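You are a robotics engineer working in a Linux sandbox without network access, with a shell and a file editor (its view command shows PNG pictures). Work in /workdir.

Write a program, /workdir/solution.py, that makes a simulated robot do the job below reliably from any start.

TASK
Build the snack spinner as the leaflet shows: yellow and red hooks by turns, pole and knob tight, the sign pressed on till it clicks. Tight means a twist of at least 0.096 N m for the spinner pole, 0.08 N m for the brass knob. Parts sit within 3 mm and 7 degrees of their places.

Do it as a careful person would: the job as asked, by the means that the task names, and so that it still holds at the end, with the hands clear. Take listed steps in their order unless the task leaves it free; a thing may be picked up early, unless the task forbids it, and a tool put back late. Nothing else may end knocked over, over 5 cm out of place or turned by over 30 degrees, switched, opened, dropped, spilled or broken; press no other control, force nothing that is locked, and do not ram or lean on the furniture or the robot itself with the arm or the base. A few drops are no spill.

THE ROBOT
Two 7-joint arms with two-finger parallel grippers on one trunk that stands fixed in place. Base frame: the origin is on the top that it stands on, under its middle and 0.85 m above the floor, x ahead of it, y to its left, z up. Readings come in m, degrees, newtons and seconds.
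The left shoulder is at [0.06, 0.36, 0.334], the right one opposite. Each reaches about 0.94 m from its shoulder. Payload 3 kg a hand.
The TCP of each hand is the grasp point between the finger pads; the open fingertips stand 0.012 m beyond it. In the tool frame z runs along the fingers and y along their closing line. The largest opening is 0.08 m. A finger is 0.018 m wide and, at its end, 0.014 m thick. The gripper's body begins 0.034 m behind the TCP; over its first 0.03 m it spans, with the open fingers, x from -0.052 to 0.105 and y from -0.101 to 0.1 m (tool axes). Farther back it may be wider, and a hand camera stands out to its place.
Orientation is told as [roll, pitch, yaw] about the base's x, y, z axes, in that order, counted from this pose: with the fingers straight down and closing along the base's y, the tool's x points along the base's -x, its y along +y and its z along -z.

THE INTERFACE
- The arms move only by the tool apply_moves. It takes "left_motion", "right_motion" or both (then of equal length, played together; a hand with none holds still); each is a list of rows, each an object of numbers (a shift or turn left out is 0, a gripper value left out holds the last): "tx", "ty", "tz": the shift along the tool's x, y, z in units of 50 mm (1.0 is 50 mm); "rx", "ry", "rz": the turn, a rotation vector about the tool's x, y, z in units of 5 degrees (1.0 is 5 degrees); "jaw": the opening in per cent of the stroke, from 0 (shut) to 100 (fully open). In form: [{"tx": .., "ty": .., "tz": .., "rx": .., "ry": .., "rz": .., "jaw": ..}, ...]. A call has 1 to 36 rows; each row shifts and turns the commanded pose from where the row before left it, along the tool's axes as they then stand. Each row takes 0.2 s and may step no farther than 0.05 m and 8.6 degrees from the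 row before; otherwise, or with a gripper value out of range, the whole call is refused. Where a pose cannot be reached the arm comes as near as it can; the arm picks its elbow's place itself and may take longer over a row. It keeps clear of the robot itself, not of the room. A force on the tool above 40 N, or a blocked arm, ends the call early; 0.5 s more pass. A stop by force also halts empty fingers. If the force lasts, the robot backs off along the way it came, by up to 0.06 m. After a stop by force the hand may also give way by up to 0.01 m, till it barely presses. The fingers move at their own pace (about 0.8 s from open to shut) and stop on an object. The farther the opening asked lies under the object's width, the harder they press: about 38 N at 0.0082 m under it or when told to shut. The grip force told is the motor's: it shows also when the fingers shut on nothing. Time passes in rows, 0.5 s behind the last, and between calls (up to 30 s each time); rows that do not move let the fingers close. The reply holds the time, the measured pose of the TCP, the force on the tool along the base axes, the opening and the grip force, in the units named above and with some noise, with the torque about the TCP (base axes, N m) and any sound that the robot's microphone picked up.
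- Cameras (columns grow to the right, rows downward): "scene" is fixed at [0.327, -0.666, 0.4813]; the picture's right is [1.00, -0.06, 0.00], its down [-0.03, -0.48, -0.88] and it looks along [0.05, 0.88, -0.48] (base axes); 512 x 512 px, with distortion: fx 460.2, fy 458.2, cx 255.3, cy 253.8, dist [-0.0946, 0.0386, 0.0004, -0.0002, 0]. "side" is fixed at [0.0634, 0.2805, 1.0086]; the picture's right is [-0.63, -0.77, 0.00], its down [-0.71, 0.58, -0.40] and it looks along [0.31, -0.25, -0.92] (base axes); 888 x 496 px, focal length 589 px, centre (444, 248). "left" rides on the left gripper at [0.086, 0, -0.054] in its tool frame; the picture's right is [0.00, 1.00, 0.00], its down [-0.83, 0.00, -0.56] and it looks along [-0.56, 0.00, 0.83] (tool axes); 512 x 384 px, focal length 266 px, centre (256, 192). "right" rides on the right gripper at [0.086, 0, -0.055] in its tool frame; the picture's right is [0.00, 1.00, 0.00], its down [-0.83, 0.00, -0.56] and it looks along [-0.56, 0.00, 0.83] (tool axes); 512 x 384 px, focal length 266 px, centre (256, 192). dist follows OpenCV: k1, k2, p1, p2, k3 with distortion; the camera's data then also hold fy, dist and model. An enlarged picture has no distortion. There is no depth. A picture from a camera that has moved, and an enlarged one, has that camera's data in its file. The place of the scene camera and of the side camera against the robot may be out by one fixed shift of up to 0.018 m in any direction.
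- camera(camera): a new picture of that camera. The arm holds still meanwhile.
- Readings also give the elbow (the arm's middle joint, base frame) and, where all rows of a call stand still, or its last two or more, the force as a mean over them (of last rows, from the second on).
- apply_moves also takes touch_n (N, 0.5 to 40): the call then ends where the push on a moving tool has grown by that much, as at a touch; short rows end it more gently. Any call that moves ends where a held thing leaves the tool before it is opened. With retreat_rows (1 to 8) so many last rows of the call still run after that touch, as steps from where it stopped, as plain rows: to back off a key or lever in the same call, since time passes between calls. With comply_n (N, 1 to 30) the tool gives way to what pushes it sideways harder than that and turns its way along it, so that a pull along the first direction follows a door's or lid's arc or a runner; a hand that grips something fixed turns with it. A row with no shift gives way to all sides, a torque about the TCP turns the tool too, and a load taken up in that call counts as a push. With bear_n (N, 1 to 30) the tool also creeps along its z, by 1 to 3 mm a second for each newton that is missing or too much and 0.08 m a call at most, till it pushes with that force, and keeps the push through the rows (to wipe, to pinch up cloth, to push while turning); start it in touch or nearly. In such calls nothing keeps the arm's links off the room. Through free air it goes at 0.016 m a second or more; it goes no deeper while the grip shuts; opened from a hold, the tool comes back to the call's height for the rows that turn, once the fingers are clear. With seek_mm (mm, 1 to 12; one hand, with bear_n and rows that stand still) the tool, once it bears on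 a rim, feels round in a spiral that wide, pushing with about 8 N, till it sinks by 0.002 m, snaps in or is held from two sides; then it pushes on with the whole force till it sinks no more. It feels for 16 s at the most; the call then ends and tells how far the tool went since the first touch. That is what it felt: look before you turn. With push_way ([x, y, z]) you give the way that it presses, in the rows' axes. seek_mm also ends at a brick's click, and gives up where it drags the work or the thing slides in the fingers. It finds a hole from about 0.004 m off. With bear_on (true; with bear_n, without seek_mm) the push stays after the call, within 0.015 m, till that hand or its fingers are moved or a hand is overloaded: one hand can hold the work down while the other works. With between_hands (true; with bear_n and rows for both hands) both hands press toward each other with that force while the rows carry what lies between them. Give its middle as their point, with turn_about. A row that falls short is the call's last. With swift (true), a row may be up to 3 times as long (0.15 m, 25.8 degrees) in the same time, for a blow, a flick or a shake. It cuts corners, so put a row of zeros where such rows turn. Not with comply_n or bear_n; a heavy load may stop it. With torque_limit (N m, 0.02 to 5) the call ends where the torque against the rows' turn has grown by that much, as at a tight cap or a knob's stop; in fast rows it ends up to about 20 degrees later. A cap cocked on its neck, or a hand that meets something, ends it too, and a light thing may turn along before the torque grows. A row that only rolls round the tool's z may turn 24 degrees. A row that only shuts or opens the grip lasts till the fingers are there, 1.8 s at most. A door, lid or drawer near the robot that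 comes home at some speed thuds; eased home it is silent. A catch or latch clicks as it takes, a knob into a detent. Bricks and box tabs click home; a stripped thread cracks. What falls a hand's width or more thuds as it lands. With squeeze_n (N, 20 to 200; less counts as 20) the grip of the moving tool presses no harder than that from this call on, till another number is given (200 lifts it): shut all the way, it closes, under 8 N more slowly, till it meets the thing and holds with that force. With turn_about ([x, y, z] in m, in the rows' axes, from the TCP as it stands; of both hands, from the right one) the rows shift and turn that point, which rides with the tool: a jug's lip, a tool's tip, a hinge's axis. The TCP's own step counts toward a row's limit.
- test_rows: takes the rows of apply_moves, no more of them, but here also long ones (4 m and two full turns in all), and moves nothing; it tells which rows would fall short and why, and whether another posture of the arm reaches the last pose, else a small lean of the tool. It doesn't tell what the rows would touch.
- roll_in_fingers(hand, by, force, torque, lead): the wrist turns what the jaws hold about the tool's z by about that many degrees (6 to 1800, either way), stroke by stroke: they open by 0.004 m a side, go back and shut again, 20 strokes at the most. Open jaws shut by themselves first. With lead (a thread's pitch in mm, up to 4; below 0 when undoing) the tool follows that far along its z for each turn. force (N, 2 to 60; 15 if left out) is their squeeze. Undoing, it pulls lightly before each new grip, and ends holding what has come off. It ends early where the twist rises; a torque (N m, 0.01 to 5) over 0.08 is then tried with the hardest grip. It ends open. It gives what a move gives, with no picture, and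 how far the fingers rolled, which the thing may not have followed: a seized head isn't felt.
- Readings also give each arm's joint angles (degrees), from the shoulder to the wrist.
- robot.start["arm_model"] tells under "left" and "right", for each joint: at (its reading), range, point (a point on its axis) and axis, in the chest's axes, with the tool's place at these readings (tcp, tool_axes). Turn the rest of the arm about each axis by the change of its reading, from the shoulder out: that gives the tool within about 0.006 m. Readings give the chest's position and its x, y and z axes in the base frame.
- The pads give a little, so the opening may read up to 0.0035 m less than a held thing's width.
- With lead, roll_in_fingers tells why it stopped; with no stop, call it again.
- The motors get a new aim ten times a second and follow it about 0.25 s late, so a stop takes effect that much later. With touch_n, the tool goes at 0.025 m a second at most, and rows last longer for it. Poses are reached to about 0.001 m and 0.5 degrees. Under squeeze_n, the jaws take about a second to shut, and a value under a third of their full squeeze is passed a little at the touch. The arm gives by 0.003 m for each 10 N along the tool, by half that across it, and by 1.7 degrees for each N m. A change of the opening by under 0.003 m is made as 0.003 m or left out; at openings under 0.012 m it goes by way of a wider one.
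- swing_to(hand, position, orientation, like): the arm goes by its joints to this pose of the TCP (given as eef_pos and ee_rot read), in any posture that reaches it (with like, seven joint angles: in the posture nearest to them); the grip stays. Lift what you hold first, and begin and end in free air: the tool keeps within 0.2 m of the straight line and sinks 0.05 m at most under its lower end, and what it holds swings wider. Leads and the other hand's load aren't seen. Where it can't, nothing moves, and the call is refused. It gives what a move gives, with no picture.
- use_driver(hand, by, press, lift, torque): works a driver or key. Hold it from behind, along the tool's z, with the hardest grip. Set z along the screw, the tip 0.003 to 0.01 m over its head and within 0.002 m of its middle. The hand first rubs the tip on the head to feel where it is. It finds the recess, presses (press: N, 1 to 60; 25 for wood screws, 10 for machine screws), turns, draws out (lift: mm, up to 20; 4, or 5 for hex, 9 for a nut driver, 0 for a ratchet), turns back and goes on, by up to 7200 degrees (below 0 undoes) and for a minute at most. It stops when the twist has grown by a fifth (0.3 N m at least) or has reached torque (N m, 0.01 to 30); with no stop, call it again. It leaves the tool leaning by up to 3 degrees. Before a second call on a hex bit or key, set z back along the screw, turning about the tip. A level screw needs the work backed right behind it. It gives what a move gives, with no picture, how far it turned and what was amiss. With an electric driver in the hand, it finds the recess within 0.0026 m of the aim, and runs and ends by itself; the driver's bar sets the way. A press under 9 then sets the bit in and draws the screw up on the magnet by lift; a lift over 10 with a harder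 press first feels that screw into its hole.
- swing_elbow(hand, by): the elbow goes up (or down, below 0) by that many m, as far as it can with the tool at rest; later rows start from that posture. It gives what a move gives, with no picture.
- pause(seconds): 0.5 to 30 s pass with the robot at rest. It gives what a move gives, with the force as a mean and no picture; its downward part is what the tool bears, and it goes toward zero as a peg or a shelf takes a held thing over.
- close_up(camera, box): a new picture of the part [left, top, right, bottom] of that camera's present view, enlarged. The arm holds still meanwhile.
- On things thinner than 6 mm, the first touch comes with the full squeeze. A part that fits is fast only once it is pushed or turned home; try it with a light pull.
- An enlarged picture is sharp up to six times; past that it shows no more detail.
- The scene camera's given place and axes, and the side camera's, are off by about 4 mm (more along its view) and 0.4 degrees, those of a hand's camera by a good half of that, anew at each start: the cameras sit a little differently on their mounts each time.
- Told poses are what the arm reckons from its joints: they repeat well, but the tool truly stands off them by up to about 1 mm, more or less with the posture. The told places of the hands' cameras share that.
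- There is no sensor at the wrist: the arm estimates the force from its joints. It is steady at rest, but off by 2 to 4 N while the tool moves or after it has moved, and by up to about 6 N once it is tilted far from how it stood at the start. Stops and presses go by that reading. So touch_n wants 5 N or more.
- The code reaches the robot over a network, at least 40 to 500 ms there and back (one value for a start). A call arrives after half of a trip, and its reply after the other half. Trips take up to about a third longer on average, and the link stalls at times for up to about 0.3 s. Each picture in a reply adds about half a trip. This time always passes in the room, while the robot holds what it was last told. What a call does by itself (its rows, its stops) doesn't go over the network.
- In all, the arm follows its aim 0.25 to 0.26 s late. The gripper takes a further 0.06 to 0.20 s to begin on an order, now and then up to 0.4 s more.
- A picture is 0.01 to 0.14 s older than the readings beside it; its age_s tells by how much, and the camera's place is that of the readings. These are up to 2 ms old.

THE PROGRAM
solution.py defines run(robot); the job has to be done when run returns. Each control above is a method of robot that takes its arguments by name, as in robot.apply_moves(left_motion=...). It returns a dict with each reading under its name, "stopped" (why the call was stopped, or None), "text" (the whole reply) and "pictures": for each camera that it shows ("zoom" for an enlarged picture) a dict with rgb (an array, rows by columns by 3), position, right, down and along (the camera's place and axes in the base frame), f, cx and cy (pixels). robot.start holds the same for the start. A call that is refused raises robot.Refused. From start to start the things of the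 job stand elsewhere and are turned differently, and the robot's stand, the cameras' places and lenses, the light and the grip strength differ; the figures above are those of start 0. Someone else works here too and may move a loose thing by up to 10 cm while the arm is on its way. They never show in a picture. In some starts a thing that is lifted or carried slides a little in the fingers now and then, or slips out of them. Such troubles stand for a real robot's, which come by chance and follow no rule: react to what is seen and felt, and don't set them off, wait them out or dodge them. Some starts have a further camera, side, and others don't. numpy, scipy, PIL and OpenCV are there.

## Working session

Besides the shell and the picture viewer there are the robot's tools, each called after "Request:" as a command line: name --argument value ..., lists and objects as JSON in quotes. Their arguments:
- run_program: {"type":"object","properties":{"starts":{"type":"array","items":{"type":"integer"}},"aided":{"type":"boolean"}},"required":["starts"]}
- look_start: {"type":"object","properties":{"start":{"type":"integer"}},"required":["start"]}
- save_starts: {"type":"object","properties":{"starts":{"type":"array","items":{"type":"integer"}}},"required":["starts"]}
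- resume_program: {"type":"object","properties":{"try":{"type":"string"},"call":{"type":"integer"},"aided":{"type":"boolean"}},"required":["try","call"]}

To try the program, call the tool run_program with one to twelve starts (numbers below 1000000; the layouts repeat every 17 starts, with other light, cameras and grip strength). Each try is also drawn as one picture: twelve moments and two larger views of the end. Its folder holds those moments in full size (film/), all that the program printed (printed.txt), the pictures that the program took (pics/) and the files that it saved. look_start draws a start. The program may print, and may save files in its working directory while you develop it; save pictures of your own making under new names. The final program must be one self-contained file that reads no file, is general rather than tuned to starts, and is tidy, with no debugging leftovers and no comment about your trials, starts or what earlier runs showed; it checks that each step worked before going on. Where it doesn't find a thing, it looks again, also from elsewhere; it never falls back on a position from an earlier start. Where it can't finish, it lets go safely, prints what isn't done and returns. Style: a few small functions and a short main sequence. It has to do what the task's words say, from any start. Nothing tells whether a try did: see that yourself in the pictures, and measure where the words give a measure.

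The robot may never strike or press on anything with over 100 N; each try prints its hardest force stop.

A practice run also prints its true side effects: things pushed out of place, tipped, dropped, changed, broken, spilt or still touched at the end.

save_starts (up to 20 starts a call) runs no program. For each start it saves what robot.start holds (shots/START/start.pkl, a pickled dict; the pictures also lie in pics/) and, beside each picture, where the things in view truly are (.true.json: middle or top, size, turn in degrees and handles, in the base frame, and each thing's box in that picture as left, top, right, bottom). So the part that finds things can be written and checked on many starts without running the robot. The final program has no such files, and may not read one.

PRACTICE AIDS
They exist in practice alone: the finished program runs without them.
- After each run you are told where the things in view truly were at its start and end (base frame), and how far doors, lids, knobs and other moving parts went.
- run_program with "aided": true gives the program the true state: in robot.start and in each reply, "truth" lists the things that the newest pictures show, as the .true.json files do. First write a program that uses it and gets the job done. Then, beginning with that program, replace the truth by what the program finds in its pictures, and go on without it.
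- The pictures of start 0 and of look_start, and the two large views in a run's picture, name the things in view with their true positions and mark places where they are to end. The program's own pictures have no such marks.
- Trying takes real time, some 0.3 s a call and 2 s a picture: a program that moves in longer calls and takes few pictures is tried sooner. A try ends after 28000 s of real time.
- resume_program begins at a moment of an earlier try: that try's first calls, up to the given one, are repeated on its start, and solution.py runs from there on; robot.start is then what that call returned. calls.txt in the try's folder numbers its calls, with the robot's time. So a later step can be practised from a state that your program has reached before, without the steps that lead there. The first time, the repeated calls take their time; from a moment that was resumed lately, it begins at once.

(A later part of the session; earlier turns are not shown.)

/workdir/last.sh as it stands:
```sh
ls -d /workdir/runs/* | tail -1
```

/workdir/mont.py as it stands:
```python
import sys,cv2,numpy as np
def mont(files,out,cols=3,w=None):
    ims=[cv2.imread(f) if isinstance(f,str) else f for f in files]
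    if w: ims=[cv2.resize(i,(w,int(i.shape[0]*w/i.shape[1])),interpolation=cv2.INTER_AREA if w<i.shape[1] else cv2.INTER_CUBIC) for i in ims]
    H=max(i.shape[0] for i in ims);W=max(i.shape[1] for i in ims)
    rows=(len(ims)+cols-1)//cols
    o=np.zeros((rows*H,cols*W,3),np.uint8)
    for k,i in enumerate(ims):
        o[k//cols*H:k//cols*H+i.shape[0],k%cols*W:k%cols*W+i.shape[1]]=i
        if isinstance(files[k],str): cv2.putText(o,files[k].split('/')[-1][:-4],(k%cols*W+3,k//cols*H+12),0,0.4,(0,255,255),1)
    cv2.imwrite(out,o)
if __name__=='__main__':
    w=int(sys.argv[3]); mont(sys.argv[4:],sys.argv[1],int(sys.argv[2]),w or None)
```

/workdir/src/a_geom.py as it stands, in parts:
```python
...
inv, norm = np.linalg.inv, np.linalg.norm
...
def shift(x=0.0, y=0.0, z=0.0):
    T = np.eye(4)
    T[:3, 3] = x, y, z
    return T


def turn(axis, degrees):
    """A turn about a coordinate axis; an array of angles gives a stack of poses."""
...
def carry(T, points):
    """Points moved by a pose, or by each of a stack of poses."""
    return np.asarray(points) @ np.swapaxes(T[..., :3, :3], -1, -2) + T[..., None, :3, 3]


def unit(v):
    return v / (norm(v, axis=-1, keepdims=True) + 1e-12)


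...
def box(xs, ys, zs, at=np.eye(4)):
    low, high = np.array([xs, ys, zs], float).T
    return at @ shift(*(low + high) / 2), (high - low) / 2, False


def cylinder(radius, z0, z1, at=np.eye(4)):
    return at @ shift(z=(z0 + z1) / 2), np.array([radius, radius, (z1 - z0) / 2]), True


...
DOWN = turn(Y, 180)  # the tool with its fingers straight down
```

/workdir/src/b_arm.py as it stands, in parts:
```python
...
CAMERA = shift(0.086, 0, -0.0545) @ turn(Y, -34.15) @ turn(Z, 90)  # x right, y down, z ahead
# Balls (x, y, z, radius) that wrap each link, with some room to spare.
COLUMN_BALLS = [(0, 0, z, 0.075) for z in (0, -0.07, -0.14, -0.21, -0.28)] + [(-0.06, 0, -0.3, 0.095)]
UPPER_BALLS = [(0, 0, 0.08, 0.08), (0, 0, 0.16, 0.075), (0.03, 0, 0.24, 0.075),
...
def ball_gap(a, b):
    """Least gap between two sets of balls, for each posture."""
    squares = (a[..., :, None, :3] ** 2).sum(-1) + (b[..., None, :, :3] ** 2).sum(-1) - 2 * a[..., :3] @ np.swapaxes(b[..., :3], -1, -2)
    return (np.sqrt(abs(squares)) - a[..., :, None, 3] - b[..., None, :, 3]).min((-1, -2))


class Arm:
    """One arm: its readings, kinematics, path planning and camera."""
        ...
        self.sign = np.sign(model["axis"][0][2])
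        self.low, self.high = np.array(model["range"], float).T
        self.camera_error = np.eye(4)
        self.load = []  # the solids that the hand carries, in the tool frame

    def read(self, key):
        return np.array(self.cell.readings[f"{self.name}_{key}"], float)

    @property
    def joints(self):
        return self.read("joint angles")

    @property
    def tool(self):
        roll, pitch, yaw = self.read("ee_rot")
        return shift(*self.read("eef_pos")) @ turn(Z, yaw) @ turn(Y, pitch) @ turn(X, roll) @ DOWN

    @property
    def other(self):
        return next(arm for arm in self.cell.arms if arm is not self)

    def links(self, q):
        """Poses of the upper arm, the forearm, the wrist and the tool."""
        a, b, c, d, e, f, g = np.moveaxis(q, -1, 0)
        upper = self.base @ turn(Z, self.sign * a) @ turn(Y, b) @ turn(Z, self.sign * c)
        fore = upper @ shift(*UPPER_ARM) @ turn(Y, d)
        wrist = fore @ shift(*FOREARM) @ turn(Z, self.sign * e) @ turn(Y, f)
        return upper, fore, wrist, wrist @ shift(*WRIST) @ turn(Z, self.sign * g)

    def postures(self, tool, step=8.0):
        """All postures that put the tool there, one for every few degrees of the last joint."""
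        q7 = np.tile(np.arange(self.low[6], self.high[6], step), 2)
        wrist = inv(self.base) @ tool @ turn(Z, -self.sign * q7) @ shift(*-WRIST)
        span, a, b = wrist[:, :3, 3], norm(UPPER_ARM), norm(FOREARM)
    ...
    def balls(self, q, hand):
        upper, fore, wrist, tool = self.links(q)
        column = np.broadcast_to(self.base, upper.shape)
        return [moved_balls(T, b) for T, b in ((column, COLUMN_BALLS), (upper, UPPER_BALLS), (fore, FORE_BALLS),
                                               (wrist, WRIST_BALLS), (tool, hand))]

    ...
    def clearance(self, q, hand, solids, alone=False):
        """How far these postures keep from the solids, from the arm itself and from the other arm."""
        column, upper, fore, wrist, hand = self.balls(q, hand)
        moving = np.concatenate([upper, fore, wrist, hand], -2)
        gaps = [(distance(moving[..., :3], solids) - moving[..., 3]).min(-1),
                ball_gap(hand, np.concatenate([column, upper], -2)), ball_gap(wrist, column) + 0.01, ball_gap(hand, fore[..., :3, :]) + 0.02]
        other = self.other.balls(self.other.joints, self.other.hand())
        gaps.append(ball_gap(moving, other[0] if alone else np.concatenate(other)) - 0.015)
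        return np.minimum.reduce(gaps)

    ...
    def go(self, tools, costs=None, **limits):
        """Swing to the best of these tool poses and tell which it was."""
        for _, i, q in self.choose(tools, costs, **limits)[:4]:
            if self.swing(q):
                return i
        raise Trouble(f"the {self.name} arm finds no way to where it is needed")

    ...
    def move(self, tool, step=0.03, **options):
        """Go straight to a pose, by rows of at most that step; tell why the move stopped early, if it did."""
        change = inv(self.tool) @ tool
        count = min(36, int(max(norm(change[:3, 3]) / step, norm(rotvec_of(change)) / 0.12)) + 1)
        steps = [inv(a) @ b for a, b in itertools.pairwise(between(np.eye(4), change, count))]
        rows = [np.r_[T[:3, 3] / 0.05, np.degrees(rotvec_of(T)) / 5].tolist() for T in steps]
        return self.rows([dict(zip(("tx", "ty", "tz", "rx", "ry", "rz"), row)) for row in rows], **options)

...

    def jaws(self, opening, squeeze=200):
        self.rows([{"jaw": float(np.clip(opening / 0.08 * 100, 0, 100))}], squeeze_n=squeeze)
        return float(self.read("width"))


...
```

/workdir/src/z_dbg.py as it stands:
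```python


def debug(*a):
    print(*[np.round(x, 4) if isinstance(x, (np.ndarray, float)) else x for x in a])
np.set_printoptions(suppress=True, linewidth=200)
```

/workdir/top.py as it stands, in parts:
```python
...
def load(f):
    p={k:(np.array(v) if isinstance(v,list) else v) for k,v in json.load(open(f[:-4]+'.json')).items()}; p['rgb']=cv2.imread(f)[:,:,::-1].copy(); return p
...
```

Request:
run_program --starts '[3]'

```text
start 3: the program ran to its end; ended at 84 s after 61 calls; force stops 0; side effects: none; picture: runs/006_start3/film.png
truly, at the start (base frame, m): spinner foot middle [0.274, 0.104, 0.018], turned -131.0 degrees; bearing ring middle [0.259, -0.153, 0.014], turned 135.0 degrees; spinner hub middle [0.356, -0.095, 0.021], turned -87.0 degrees; yellow hook middle [0.245, 0.354, 0.023], turned -90.0 degrees; yellow hook middle [0.285, 0.354, 0.023], turned -90.0 degrees; red hook middle [0.325, 0.354, 0.023], turned -90.0 degrees; red hook middle [0.365, 0.354, 0.023], turned -90.0 degrees; yellow hook middle [0.405, 0.354, 0.023], turned -90.0 degrees; red hook middle [0.445, 0.354, 0.023], turned -90.0 degrees; spinner pole middle [0.389, -0.163, 0.106], turned -87.0 degrees; brass knob middle [0.325, -0.174, 0.023], turned 39.0 degrees; snack sign middle [0.447, -0.116, 0.042], turned -87.0 degrees; spinner leaflet middle [0.62, 0.066, 0.133], turned -88.0 degrees; right curtain middle [0.176, 0.723, 0.359], slid to 0.6446 (shut 0.0, open 0.806); hook board middle [0.345, 0.35, 0.011], turned -90.0 degrees; bean packet middle [0.18, 0.59, 0.06], turned -90.0 degrees
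truly, at the end (base frame, m): spinner foot middle [0.274, 0.104, 0.018], turned -131.0 degrees; bearing ring middle [0.259, -0.153, 0.014], turned 135.0 degrees; spinner hub middle [0.356, -0.095, 0.021], turned -87.0 degrees; yellow hook middle [0.245, 0.354, 0.023], turned -90.0 degrees; yellow hook middle [0.285, 0.354, 0.023], turned -90.0 degrees; red hook middle [0.325, 0.354, 0.023], turned -90.0 degrees; red hook middle [0.365, 0.354, 0.023], turned -90.0 degrees; yellow hook middle [0.405, 0.354, 0.023], turned -90.0 degrees; red hook middle [0.445, 0.354, 0.023], turned -90.0 degrees; spinner pole middle [0.389, -0.163, 0.106], turned -87.0 degrees; brass knob middle [0.325, -0.174, 0.023], turned 39.0 degrees; snack sign middle [0.447, -0.116, 0.042], turned -87.0 degrees; pole board middle [0.357, -0.12, 0.011], turned -87.0 degrees; wheat beer can middle [0.281, -0.403, 0.084], turned -102.0 degrees; ring pull middle [0.28, -0.402, 0.164], turned to -0.0 degrees (shut 0.0, open 85.0); beer bottle middle [0.392, -0.351, 0.137], turned -76.0 degrees
truly, parts that move: right curtain slides from 0 (shut) to 806 (open) mm: 644.6 at the start, 644.6 to 644.6 on the way, 644.6 at the end; ring pull turns from 0 (shut) to 85 (open) degrees: -0 at the start, -0 to -0 on the way, -0 at the end
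05.] [ -79.8  -25.3   84.   156.8 -157.8  -28.8 -106.4]
   down None [ 0.4039  0.4007 -0.4199] [-114.8  -26.3  113.6  157.8 -142.3  -14.4 -125.7] pred [-116.  -25.  116.  157. -148.  -14. -119.]
      [-0.2445 -0.4001 -0.1419] [0.126  0.0999 0.0967] [-0.6  0.7  1.5]
      [-0.1481 -0.2999 -0.1677] [0.126  0.0999 0.0967] [-0.7  0.7  1.6]
      [0.3254 0.7019 0.4259] [-0.4774 -0.101  -0.2895] [-0.1  1.   0.7]
   up [ -80.5  -28.9   83.1  157.4 -151.7  -30.  -113.6]
none
right cost 1.9147 (90, 0) True [ 66.  61.   8.  51.  -7.  68. -17.] [ 65.9  61.6   9.1  50.5  -8.8  68.9 -16.6]
   down None [ 0.7993  0.1993 -0.2035] [ 66.1  69.    8.8  48.9  -9.3  62.4 -16.3] pred [ 67.  69.   7.  49.  -8.  63. -17.]
      [-0.2047  0.0047 -0.8989] [0.3    0.3    0.0008] [-0.3  0.8 -0.7]
      [-0.199  -0.3989  0.3021] [-0.2     0.2    -0.0003] [-0.2 -0.1 -0.7]
      [0.7995 0.     0.1042] [-0.  -0.3  0. ] [ 0.3  0.  -1.4]
   up [ 65.7  61.6   9.4  50.6  -9.   68.7 -16.4]
right cost 1.7843 (90, 40) True [ -3.  -7.  69. 162. -12.  58. -17.] [ -1.5  -6.4  66.5 161.8 -13.4  57.9 -16. ]
   down None [ 1.2396 -0.3014  0.3907] [ -4.5  14.3  54.8 165.  -45.1  52.9   5.7] pred [ -1.  13.  52. 165. -43.  51.   4.]
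      [-0.4364  0.2986 -0.1021] [0.2074 0.0992 0.2303] [ 1.4  0.9 -1.3]
      [-0.4466  0.2    -0.246 ] [-0.1357 -0.1001 -0.0764] [ 1.1  1.4 -1.7]
      [ 0.6879 -0.3995  0.5807] [-0.1357 -0.1001 -0.0764] [ 0.4  0.4 -1.6]
   up [ -3.5  -7.9  68.6 161.9 -11.3  57.7 -18.4]
right cost 0.9935 (30, 20) True [ -5. -14.  56. 162.  24.  48.  -1.] [ -5.  -14.3  56.6 161.8  24.7  48.5  -1. ]
   down None [ 0.0679  0.1368 -0.0817] [ -9.4   9.8  54.  166.   -5.9  27.8  20.9] pred [  3.   7.  44. 166.   2.  28.  16.]
      [-0.2692  0.1607 -0.2041] [ 0.1342  0.0001 -0.094 ] [ 1.3  0.1 -1.6]
      [-0.3035  0.1606 -0.1102] [ 0.1342  0.0001 -0.094 ] [ 1.3  0.2 -1.6]
      [ 0.2767 -0.6824  1.0573] [ 0.1342  0.0001 -0.094 ] [ 0.8  0.  -1.5]
   up [ -8.8 -15.5  61.  161.5  26.5  49.2  -2.9]
right cost 2.1152 (60, 40) True [-37.  21.  99. 163. -16.  62.  23.] [-36.7  21.9  98.2 163.4 -17.4  62.6  23.9]
   down None [-0.3655  0.065  -0.0464] [ -8.9  18.4  67.6 170.4 -20.   45.8  23.8] pred [-15.  25.  69. 170. -30.  49.  31.]
      [ 0.7379  0.1969 -0.1633] [-0.1643 -0.0999  0.0766] [ 0.5 -0.8 -0.7]
      [0.0141 0.1229 0.2733] [ 0.0643 -0.1    -0.0765] [ 0.4 -0.6 -0.9]
      [0.0149 0.1227 0.2734] [ 0.0928 -0.0002 -0.2298] [ 0.4 -0.7 -0.8]
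   up [-37.6  20.2  99.6 163.6 -15.6  62.   22.3]
```

```bash
cd /workdir; head -c 4500 $(sh last.sh)/printed.txt
```

```text
left cost 1.1872 (90, 0) True [  1.  -5.  -5. 159.  -1.  26.  87.] [ -1.2  -4.9  -2.7 158.9  -0.6  25.8  86.6]
   down None [-0.4007 -0.1983  0.2003] [ -1.2  11.2  -1.9 157.7   1.9  11.   84.8] pred [ -2.  11.  -2. 158.   2.  11.  85.]
      [0.9017 0.0028 0.4969] [0.4007 0.1986 0.4007] [0.1 1.  1.3]
      [-0.4033 -0.601  -0.6972] [-0.2002  0.0997 -0.2002] [0.  1.1 0.9]
      [0.0979 0.3998 0.4007] [ 0.0003 -0.4    -0.1   ] [0.1 1.1 0.4]
   up [ -1.4  -4.8  -2.4 158.9  -0.7  25.8  87. ]
left cost 2.084 (-90, 15) True [ 33. -19. -36. 169. -48.  36. -49.] [ 31.1 -18.6 -33.1 169.6 -47.1  35.3 -49.5]
   down None [ 0.0261  0.2997 -0.0976] [ 28.2   5.4 -35.7 166.2 -57.8  14.1 -40.6] pred [ 32.   6. -40. 166. -57.  13. -41.]
      [ 0.367  -0.5013 -0.21  ] [-0.174  -0.1002 -0.0964] [-0.8  0.3  0.3]
      [-0.0712  0.3005 -0.121 ] [ 0.2741 -0.0003  0.0966] [-0.9  0.7  0.8]
      [-0.2693  0.4012  0.2377] [-0.1743  0.1998 -0.097 ] [-0.5 -0.4  0. ]
   up [ 32.  -18.5 -34.  169.4 -47.4  35.5 -49.3]
left cost 2.5533 (-90, 45) True [-23.  -8.  51. 166. -44.  52. -25.] [-20.1  -7.5  48.6 166.  -44.4  51.9 -24.7]
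   down None [ 0.4923  1.0014 -0.7778] [-28.3  10.   40.2 164.5 -73.9  52.9  -7.9] pred [-32.  11.  44. 164. -74.  54.  -8.]
      [-1.0643 -0.2977  0.6313] [-0.4419 -0.3996  0.142 ] [-2.6  1.8 -0.5]
      [ 0.7778  0.1993 -0.0728] [ 0.1706  0.2001 -0.0707] [-2.2  1.7  1.1]
      [-0.3543 -0.0996 -0.2111] [0.1    0.2    0.0002] [-2.3  1.8  0.5]
   up [-20.2  -7.   49.  165.7 -44.6  52.5 -24. ]
left cost 4.1876 (90, 15) True [ -80.  -25.   85.  156. -159.  -29. -105.] [ -79.8  -25.3   84.   156.8 -157.8  -28.8 -106.4]
   down None [ 0.4039  0.4007 -0.4199] [-114.8  -26.3  113.6  157.8 -142.3  -14.4 -125.7] pred [-116.  -25.  116.  157. -148.  -14. -119.]
      [-0.2445 -0.4001 -0.1419] [0.126  0.0999 0.0967] [-0.6  0.7  1.5]
      [-0.1481 -0.2999 -0.1677] [0.126  0.0999 0.0967] [-0.7  0.7  1.6]
      [0.3254 0.7019 0.4259] [-0.4774 -0.101  -0.2895] [-0.1  1.   0.7]
   up [ -80.5  -28.9   83.1  157.4 -151.7  -30.  -113.6]
none
right cost 1.9147 (90, 0) True [ 66.  61.   8.  51.  -7.  68. -17.] [ 65.9  61.6   9.1  50.5  -8.8  68.9 -16.6]
   down None [ 0.7993  0.1993 -0.2035] [ 66.1  69.    8.8  48.9  -9.3  62.4 -16.3] pred [ 67.  69.   7.  49.  -8.  63. -17.]
      [-0.2047  0.0047 -0.8989] [0.3    0.3    0.0008] [-0.3  0.8 -0.7]
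      [-0.199  -0.3989  0.3021] [-0.2     0.2    -0.0003] [-0.2 -0.1 -0.7]
      [0.7995 0.     0.1042] [-0.  -0.3  0. ] [ 0.3  0.  -1.4]
   up [ 65.7  61.6   9.4  50.6  -9.   68.7 -16.4]
right cost 1.7843 (90, 40) True [ -3.  -7.  69. 162. -12.  58. -17.] [ -1.5  -6.4  66.5 161.8 -13.4  57.9 -16. ]
   down None [ 1.2396 -0.3014  0.3907] [ -4.5  14.3  54.8 165.  -45.1  52.9   5.7] pred [ -1.  13.  52. 165. -43.  51.   4.]
      [-0.4364  0.2986 -0.1021] [0.2074 0.0992 0.2303] [ 1.4  0.9 -1.3]
      [-0.4466  0.2    -0.246 ] [-0.1357 -0.1001 -0.0764] [ 1.1  1.4 -1.7]
      [ 0.6879 -0.3995  0.5807] [-0.1357 -0.1001 -0.0764] [ 0.4  0.4 -1.6]
   up [ -3.5  -7.9  68.6 161.9 -11.3  57.7 -18.4]
right cost 0.9935 (30, 20) True [ -5. -14.  56. 162.  24.  48.  -1.] [ -5.  -14.3  56.6 161.8  24.7  48.5  -1. ]
   down None [ 0.0679  0.1368 -0.0817] [ -9.4   9.8  54.  166.   -5.9  27.8  20.9] pred [  3.   7.  44. 166.   2.  28.  16.]
      [-0.2692  0.1607 -0.2041] [ 0.1342  0.0001 -0.094 ] [ 1.3  0.1 -1.6]
      [-0.3035  0.1606 -0.1102] [ 0.1342  0.0001 -0.094 ] [ 1.3  0.2 -1.6]
      [ 0.2767 -0.6824  1.0573] [ 0.1342  0.0001 -0.094 ] [ 0.8  0.  -1.5]
   up [ -8.8 -15.5  61.  161.5  26.5  49.2  -2.9]
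right cost 2.1152 (60, 40) True [-37.  21.  99. 163. -16.  62.  23.] [-36.7  21.9  98.2 163.4 -17.4  62.6  23.9]
   down None [-0.3655  0.065  -0.0464] [ -8.9  18.4  67.6 170.4 -20.   45.8  23.8] pred [-15.  25.  69. 170. -30.  49.  31.]
      [ 0.7379  0.1969 -0.1633] [-0.1643 -0.0999  0.0766] [ 0.5 -0.8 -0.7]
      [0.0141 0.1229 0.2733] [ 0.0643 -0.1    -0.0765] [ 0.4 -0.6 -0.9]
      [0.0149 0.1227 0.2734] [ 0.0928 -0.0002 -0.2298] [ 0.4 -0.7 -0.8]
   up [-37.6  20.2  99.6 163.6 -15.6  62.   22.3]
```

```bash
cd /workdir; python3 - <<'E'
s=open('src/b_arm.py').read()
s=s.replace("COLUMN_BALLS = [(0, 0, z, 0.075) for z in (0, -0.07, -0.14, -0.21, -0.28)] + [(-0.06, 0, -0.3, 0.095)]",
"COLUMN_BALLS = [(0, 0, z, 0.066) for z in np.linspace(-0.27, -0.07, 6)] + [(0, 0.06, 0, 0.07), (0, -0.06, 0, 0.07), (0, 0, -0.325, 0.09)]")
s=s.replace("column = np.broadcast_to(self.base, upper.shape)","column = self.base @ turn(Z, self.sign * q[..., 0])")
s=s.replace("""        gaps.append(ball_gap(moving, other[0] if alone else np.concatenate(other)) - 0.015)
""","""        gaps.append(ball_gap(moving, other[0]))
        if not alone:
            gaps.append(ball_gap(moving, np.concatenate(other[1:])) - 0.015)
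""")
s=s.replace('''    def jaws(self''','''    @property
    def eye(self):
        """Where the hand's camera is."""
        return self.tool @ CAMERA @ self.camera_error

    def picture(self, point=None, radius=None):
        """A picture from the hand's camera; with a point, enlarged so that it just shows that radius round it."""
        if point is None:
            reply = self.robot.camera(camera=self.name)
        else:
            x, y, z = carry(inv(self.eye), [point])[0]
            f, size = self.cell.lens(self.name)
            half = size / 2 * np.clip(f * radius / z / (size[1] / 2), 1 / 6, 1)
            corner = np.clip(size / 2 + f * np.array([x, y]) / z - half, 0, size - 2 * half)
            reply = self.robot.close_up(camera=self.name, box=[int(v) for v in (*corner, *(corner.astype(int) + 2 * half))])
        return View(next(iter(reply["pictures"].values())), self.camera_error)

    def jaws(self''')
open('src/b_arm.py','w').write(s)
E
cat > src/c_view.py <<'E'


# ---------------------------------------------------------------- pictures

class View:
    """A picture with the camera that took it."""

    def __init__(self, picture, camera_error):
        self.rgb = picture["rgb"]
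        self.f, self.centre = picture["f"], np.array([picture["cx"], picture["cy"]]) - 0.5
        told = shift(*picture["position"])
        told[:3, :3] = Rotation.from_matrix(np.transpose([picture[k] for k in ("right", "down", "along")])).as_matrix()
        self.eye = told @ camera_error

    def project(self, points):
        p = (points - self.eye[:3, 3]) @ self.eye[:3, :3]
        return self.centre + self.f * p[..., :2] / np.maximum(p[..., 2:], 1e-4)

    def rays(self, pixels):
        flat = (np.asarray(pixels, float) - self.centre) / self.f
        return unit(np.concatenate([flat, np.ones(flat.shape[:-1] + (1,))], -1)) @ self.eye[:3, :3].T

    def at_height(self, pixels, z):
        rays = self.rays(pixels)
        return self.eye[:3, 3] + rays * (z - self.eye[2, 3]) / np.minimum(rays[..., 2:], -1e-3)
E
cat > cell0.py <<'E'
import pickle
class Cell:
    def __init__(s, robot):
        s.robot=robot; s.readings=dict(robot.start); s.arms=[Arm(s,'left'),Arm(s,'right')]; s.extra=[]; s.dy=0; s.log=[]
        s.truth={t['name']:t for t in robot.start.get('truth',[])}
    def lens(s,n): return s.robot.start['pictures'][n]['f'],np.array([512,384])
    def obstacles(s):
        return [box((-1,1),(-2,2),(-1,0)),box((0.68,1),(-2,2),(0,2)),box((0.19,1),(0.525+s.dy,1),(0,2)),box((0.2,1),(-1,-0.31+s.dy),(0,0.28)),
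          box((-0.3,0.05),(-0.05,0.05),(0,0.12)),box((-0.4,0.02),(-0.03,0.03),(0,1)),box((0,0.2),(-0.2,0.45),(0,0.33),shift(0.5)@turn(Y,36))]+s.extra
    def snap(s,A,tag,point=None,radius=None):
        v=A.picture(point,radius); s.log.append(dict(tag=tag,arm=A.name,rgb=v.rgb,f=v.f,centre=v.centre,eye=v.eye,tool=A.tool,other=A.other.tool,width=A.read('width'),owidth=A.other.read('width'))); return v
    def save(s): pickle.dump(s.log,open('log.pkl','wb'))
def eye_at(P,az,el,d,roll=0):
    """tool pose whose camera sees P from azimuth az, elevation el, distance d; roll 0: picture upside down"""
    return shift(*P)@turn(Z,az)@turn(Y,-90-el)@turn(Z,-90+roll)@shift(z=-d)@inv(CAMERA)
E
cat > e1.py <<'E'
def run(robot):
    c=Cell(robot); L,R=c.arms
    P=np.array(c.truth['spinner foot']['centre'])*[1,1,0]+[0,0,0.036]
    pole=c.truth['spinner pole']['centre']; sg=c.truth['snack sign']['centre']
    c.extra=[cylinder(0.02,0,0.21,shift(*pole[:2])),cylinder(0.05,0,0.08,shift(*sg[:2])),box((0,1),(-1,1),(0,0.045))]
    L.move(shift(0.45,0.38,0.38)@DOWN)
    for A in (R,L):
        for az,el,d,roll in [(180,56,0.16,0),(180,56,0.3,0),(120,56,0.17,0),(60,70,0.2,0),(-120,56,0.17,0),(-60,70,0.2,0),(180,85,0.17,0),(180,40,0.2,0),(180,70,0.2,30),(180,70,0.2,-30)]:
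            try: A.go([eye_at(P,az,el,d,roll)])
            except Trouble as e: print(e,az,el); continue
            c.snap(A,'stud',P,0.01)
            if d==0.3:
                for s in (-1,1): c.snap(A,'finger',carry(A.tool,[(0.005,s*0.046,0)])[0],0.02)
                c.snap(A,'full')
        A.go([shift(0.45,-0.2 if A is R else 0.38,0.4)@DOWN])
    c.save()
E
cat > mk.sh <<'E'
cd /workdir; cat src/a_geom.py src/b_arm.py src/c_view.py src/z_dbg.py cell0.py $1 > solution.py
E
sh mk.sh e1.py; python3 -c "
exec(open('solution.py').read()); print(eye_at([0,0,0],180,55.85,0.2).round(3)); print((DOWN@CAMERA).round(3))"
```

```text
[[-1.     0.     0.    -0.026]
 [ 0.     1.     0.    -0.   ]
 [-0.     0.    -1.     0.111]
 [ 0.     0.     0.     1.   ]]
[[-0.     0.828  0.561 -0.086]
 [ 1.     0.     0.     0.   ]
 [-0.     0.561 -0.828  0.054]
 [ 0.     0.     0.     1.   ]]
```

Request:
run_program --starts '[3,4,8,12]' --aided true

```text
start 3: the program ran to its end; ended at 88 s after 65 calls; force stops 0; side effects: none; picture: runs/007_start3/film.png
truly, at the start (base frame, m): spinner foot middle [0.274, 0.104, 0.018], turned -131.0 degrees; bearing ring middle [0.259, -0.153, 0.014], turned 135.0 degrees; spinner hub middle [0.356, -0.095, 0.021], turned -87.0 degrees; yellow hook middle [0.245, 0.354, 0.023], turned -90.0 degrees; yellow hook middle [0.285, 0.354, 0.023], turned -90.0 degrees; red hook middle [0.325, 0.354, 0.023], turned -90.0 degrees; red hook middle [0.365, 0.354, 0.023], turned -90.0 degrees; yellow hook middle [0.405, 0.354, 0.023], turned -90.0 degrees; red hook middle [0.445, 0.354, 0.023], turned -90.0 degrees; spinner pole middle [0.389, -0.163, 0.106], turned -87.0 degrees; brass knob middle [0.325, -0.174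, 0.023], turned 39.0 degrees; snack sign middle [0.447, -0.116, 0.042], turned -87.0 degrees; spinner leaflet middle [0.62, 0.066, 0.133], turned -88.0 degrees; right curtain middle [0.176, 0.723, 0.359], slid to 0.6446 (shut 0.0, open 0.806); hook board middle [0.345, 0.35, 0.011], turned -90.0 degrees; bean packet middle [0.18, 0.59, 0.06], turned -90.0 degrees
truly, at the end (base frame, m): spinner foot middle [0.274, 0.104, 0.018], turned -131.0 degrees; bearing ring middle [0.259, -0.153, 0.014], turned 135.0 degrees; spinner hub middle [0.356, -0.095, 0.021], turned -87.0 degrees; yellow hook middle [0.245, 0.354, 0.023], turned -90.0 degrees; yellow hook middle [0.285, 0.354, 0.023], turned -90.0 degrees; red hook middle [0.325, 0.354, 0.023], turned -90.0 degrees; red hook middle [0.365, 0.354, 0.023], turned -90.0 degrees; yellow hook middle [0.405, 0.354, 0.023], turned -90.0 degrees; red hook middle [0.445, 0.354, 0.023], turned -90.0 degrees; spinner pole middle [0.389, -0.163, 0.106], turned -87.0 degrees; brass knob middle [0.325, -0.174, 0.023], turned 39.0 degrees; snack sign middle [0.447, -0.116, 0.042], turned -87.0 degrees; crown cap middle [0.49, -0.343, 0.273], turned -52.0 degrees; crown cap middle [0.392, -0.351, 0.273], turned -76.0 degrees; crown cap middle [0.596, -0.413, 0.273], turned -78.0 degrees; beer bottle middle [0.49, -0.343, 0.137], turned -52.0 degrees
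truly, parts that move: right curtain slides from 0 (shut) to 806 (open) mm: 644.6 at the start, 644.6 to 644.6 on the way, 644.6 at the end; ring pull turns from 0 (shut) to 85 (open) degrees: -0 at the start, -0 to -0 on the way, -0 at the end

start 4: the program ran to its end; ended at 82 s after 59 calls; force stops 0; side effects: none; picture: runs/007_start4/film.png
truly, at the start (base frame, m): spinner foot middle [0.362, 0.116, 0.018], turned -107.0 degrees; bearing ring middle [0.221, -0.169, 0.014], turned -156.0 degrees; spinner hub middle [0.203, -0.088, 0.017], turned 90.0 degrees; yellow hook middle [0.256, 0.337, 0.023], turned -78.0 degrees; yellow hook middle [0.295, 0.345, 0.023], turned -78.0 degrees; red hook middle [0.334, 0.354, 0.023], turned -78.0 degrees; red hook middle [0.373, 0.362, 0.023], turned -78.0 degrees; yellow hook middle [0.412, 0.371, 0.023], turned -78.0 degrees; red hook middle [0.452, 0.379, 0.023], turned -78.0 degrees; spinner pole middle [0.375, -0.185, 0.106], turned -90.0 degrees; brass knob middle [0.289, -0.169, 0.023], turned 116.0 degrees; snack sign middle [0.435, -0.14, 0.042], turned -90.0 degrees; spinner leaflet middle [0.626, 0.098, 0.133], turned -90.0 degrees; crown cap middle [0.49, -0.343, 0.273], turned -52.0 degrees; right curtain middle [0.175, 0.723, 0.359], slid to 0.6446 (shut 0.0, open 0.806); hook board middle [0.355, 0.354, 0.011], turned -78.0 degrees
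truly, at the end (base frame, m): spinner foot middle [0.362, 0.116, 0.018], turned -107.0 degrees; bearing ring middle [0.221, -0.169, 0.014], turned -156.0 degrees; spinner hub middle [0.203, -0.088, 0.017], turned 90.0 degrees; yellow hook middle [0.256, 0.337, 0.023], turned -78.0 degrees; yellow hook middle [0.295, 0.345, 0.023], turned -78.0 degrees; red hook middle [0.334, 0.354, 0.023], turned -78.0 degrees; red hook middle [0.373, 0.362, 0.023], turned -78.0 degrees; yellow hook middle [0.412, 0.371, 0.023], turned -78.0 degrees; red hook middle [0.452, 0.379, 0.023], turned -78.0 degrees; spinner pole middle [0.375, -0.185, 0.106], turned -90.0 degrees; brass knob middle [0.289, -0.169, 0.023], turned 116.0 degrees; snack sign middle [0.435, -0.14, 0.042], turned -90.0 degrees; crown cap middle [0.49, -0.343, 0.273], turned -52.0 degrees; crown cap middle [0.392, -0.351, 0.273], turned -76.0 degrees; crown cap middle [0.596, -0.413, 0.273], turned -78.0 degrees; crown cap middle [0.421, -0.485, 0.273], turned -98.0 degrees
truly, parts that move: right curtain slides from 0 (shut) to 806 (open) mm: 644.6 at the start, 644.6 to 644.6 on the way, 644.6 at the end

start 8: the program ran to its end; ended at 65 s after 53 calls; force stops 0; side effects: none; picture: runs/007_start8/film.png
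truly, at the start (base frame, m): spinner foot middle [0.362, 0.165, 0.018], turned -113.0 degrees; bearing ring middle [0.231, -0.117, 0.011], turned 74.0 degrees; spinner hub middle [0.36, -0.027, 0.021], turned -138.0 degrees; yellow hook middle [0.257, 0.397, 0.023], turned -85.0 degrees; yellow hook middle [0.297, 0.4, 0.023], turned -85.0 degrees; red hook middle [0.336, 0.403, 0.023], turned -85.0 degrees; red hook middle [0.376, 0.406, 0.023], turned -85.0 degrees; yellow hook middle [0.416, 0.41, 0.023], turned -85.0 degrees; red hook middle [0.456, 0.413, 0.023], turned -85.0 degrees; spinner pole middle [0.391, -0.139, 0.106], turned -93.0 degrees; brass knob middle [0.277, -0.077, 0.023], turned 0.0 degrees; snack sign middle [0.454, -0.098, 0.042], turned -93.0 degrees; spinner leaflet middle [0.613, 0.112, 0.133], turned -92.0 degrees; right curtain middle [0.176, 0.773, 0.359], slid to 0.6446 (shut 0.0, open 0.806); bean packet middle [0.18, 0.64, 0.06], turned -90.0 degrees; hook board middle [0.357, 0.401, 0.011], turned -85.0 degrees
truly, at the end (base frame, m): spinner foot middle [0.362, 0.165, 0.018], turned -113.0 degrees; bearing ring middle [0.231, -0.117, 0.011], turned 74.0 degrees; spinner hub middle [0.36, -0.027, 0.021], turned -138.0 degrees; yellow hook middle [0.257, 0.397, 0.023], turned -85.0 degrees; yellow hook middle [0.297, 0.4, 0.023], turned -85.0 degrees; red hook middle [0.336, 0.403, 0.023], turned -85.0 degrees; red hook middle [0.376, 0.406, 0.023], turned -85.0 degrees; yellow hook middle [0.416, 0.41, 0.023], turned -85.0 degrees; red hook middle [0.456, 0.413, 0.023], turned -85.0 degrees; spinner pole middle [0.391, -0.139, 0.106], turned -93.0 degrees; brass knob middle [0.277, -0.077, 0.023], turned 0.0 degrees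; snack sign middle [0.454, -0.098, 0.042], turned -93.0 degrees; crown cap middle [0.49, -0.293, 0.273], turned -52.0 degrees; crown cap middle [0.392, -0.301, 0.273], turned -76.0 degrees; crown cap middle [0.596, -0.363, 0.273], turned -78.0 degrees; crown cap middle [0.513, -0.413, 0.273], turned -112.0 degrees
truly, parts that move: right curtain slides from 0 (shut) to 806 (open) mm: 644.6 at the start, 644.6 to 644.6 on the way, 644.6 at the end; ring pull turns from 0 (shut) to 85 (open) degrees: -0 at the start, -0 to -0 on the way, -0 at the end
the right arm finds no way to where it is needed 180 70

start 12: the program ran to its end; ended at 80 s after 58 calls; force stops 0; side effects: none; picture: runs/007_start12/film.png
truly, at the start (base frame, m): spinner foot middle [0.37, 0.095, 0.018], turned -23.0 degrees; bearing ring middle [0.248, -0.051, 0.004], turned 32.0 degrees; spinner hub middle [0.348, -0.109, 0.021], turned 22.0 degrees; yellow hook middle [0.265, 0.36, 0.023], turned -95.0 degrees; yellow hook middle [0.304, 0.357, 0.023], turned -95.0 degrees; red hook middle [0.344, 0.354, 0.023], turned -95.0 degrees; red hook middle [0.384, 0.351, 0.023], turned -95.0 degrees; yellow hook middle [0.424, 0.347, 0.023], turned -95.0 degrees; red hook middle [0.464, 0.344, 0.023], turned -95.0 degrees; spinner pole middle [0.366, -0.222, 0.106], turned -98.0 degrees; brass knob middle [0.289, -0.207, 0.023], turned 50.0 degrees; snack sign middle [0.431, -0.185, 0.042], turned -98.0 degrees; spinner leaflet middle [0.63, 0.059, 0.133], turned -88.0 degrees; hook board middle [0.364, 0.348, 0.011], turned -95.0 degrees; crown cap middle [0.49, -0.343, 0.273], turned -52.0 degrees; pole board middle [0.342, -0.173, 0.011], turned -98.0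 degrees
truly, at the end (base frame, m): spinner foot middle [0.37, 0.095, 0.018], turned -23.0 degrees; bearing ring middle [0.248, -0.051, 0.004], turned 32.0 degrees; spinner hub middle [0.348, -0.109, 0.021], turned 22.0 degrees; yellow hook middle [0.265, 0.36, 0.023], turned -95.0 degrees; yellow hook middle [0.304, 0.357, 0.023], turned -95.0 degrees; red hook middle [0.344, 0.354, 0.023], turned -95.0 degrees; red hook middle [0.384, 0.351, 0.023], turned -95.0 degrees; yellow hook middle [0.424, 0.347, 0.023], turned -95.0 degrees; red hook middle [0.464, 0.344, 0.023], turned -95.0 degrees; spinner pole middle [0.366, -0.222, 0.106], turned -98.0 degrees; brass knob middle [0.289, -0.207, 0.023], turned 50.0 degrees; snack sign middle [0.431, -0.185, 0.042], turned -98.0 degrees; crown cap middle [0.49, -0.343, 0.273], turned -52.0 degrees; crown cap middle [0.392, -0.351, 0.273], turned -76.0 degrees; crown cap middle [0.596, -0.413, 0.273], turned -78.0 degrees; crown cap middle [0.421, -0.485, 0.273], turned -98.0 degrees
truly, parts that move: right curtain slides from 0 (shut) to 806 (open) mm: 644.6 at the start, 644.6 to 644.6 on the way, 644.6 at the end
```

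```bash
cd /workdir; cat > logs.py <<'E'
import pickle,glob,numpy as np,cv2
from mont import mont
def runs(n): return sorted(glob.glob('/workdir/runs/*'))[-n:]
def log(d): return pickle.load(open(glob.glob(d+'/**/log.pkl',recursive=True)[0],'rb'))
E
python3 - <<'E'
from logs import *
ims=[]
for d in runs(4):
    l=log(d); print(d,len(l))
    ims+=[e['rgb'][:,:,::-1] for e in l if e['tag']=='finger' and e['arm']=='right']
ims+=[e['rgb'][:,:,::-1] for e in l if e['tag']=='stud'][:4]
mont(ims,'/tmp/m.png',4,400)
E
```

```text
/workdir/runs/007_start12 26
/workdir/runs/007_start3 26
/workdir/runs/007_start4 26
/workdir/runs/007_start8 25
```

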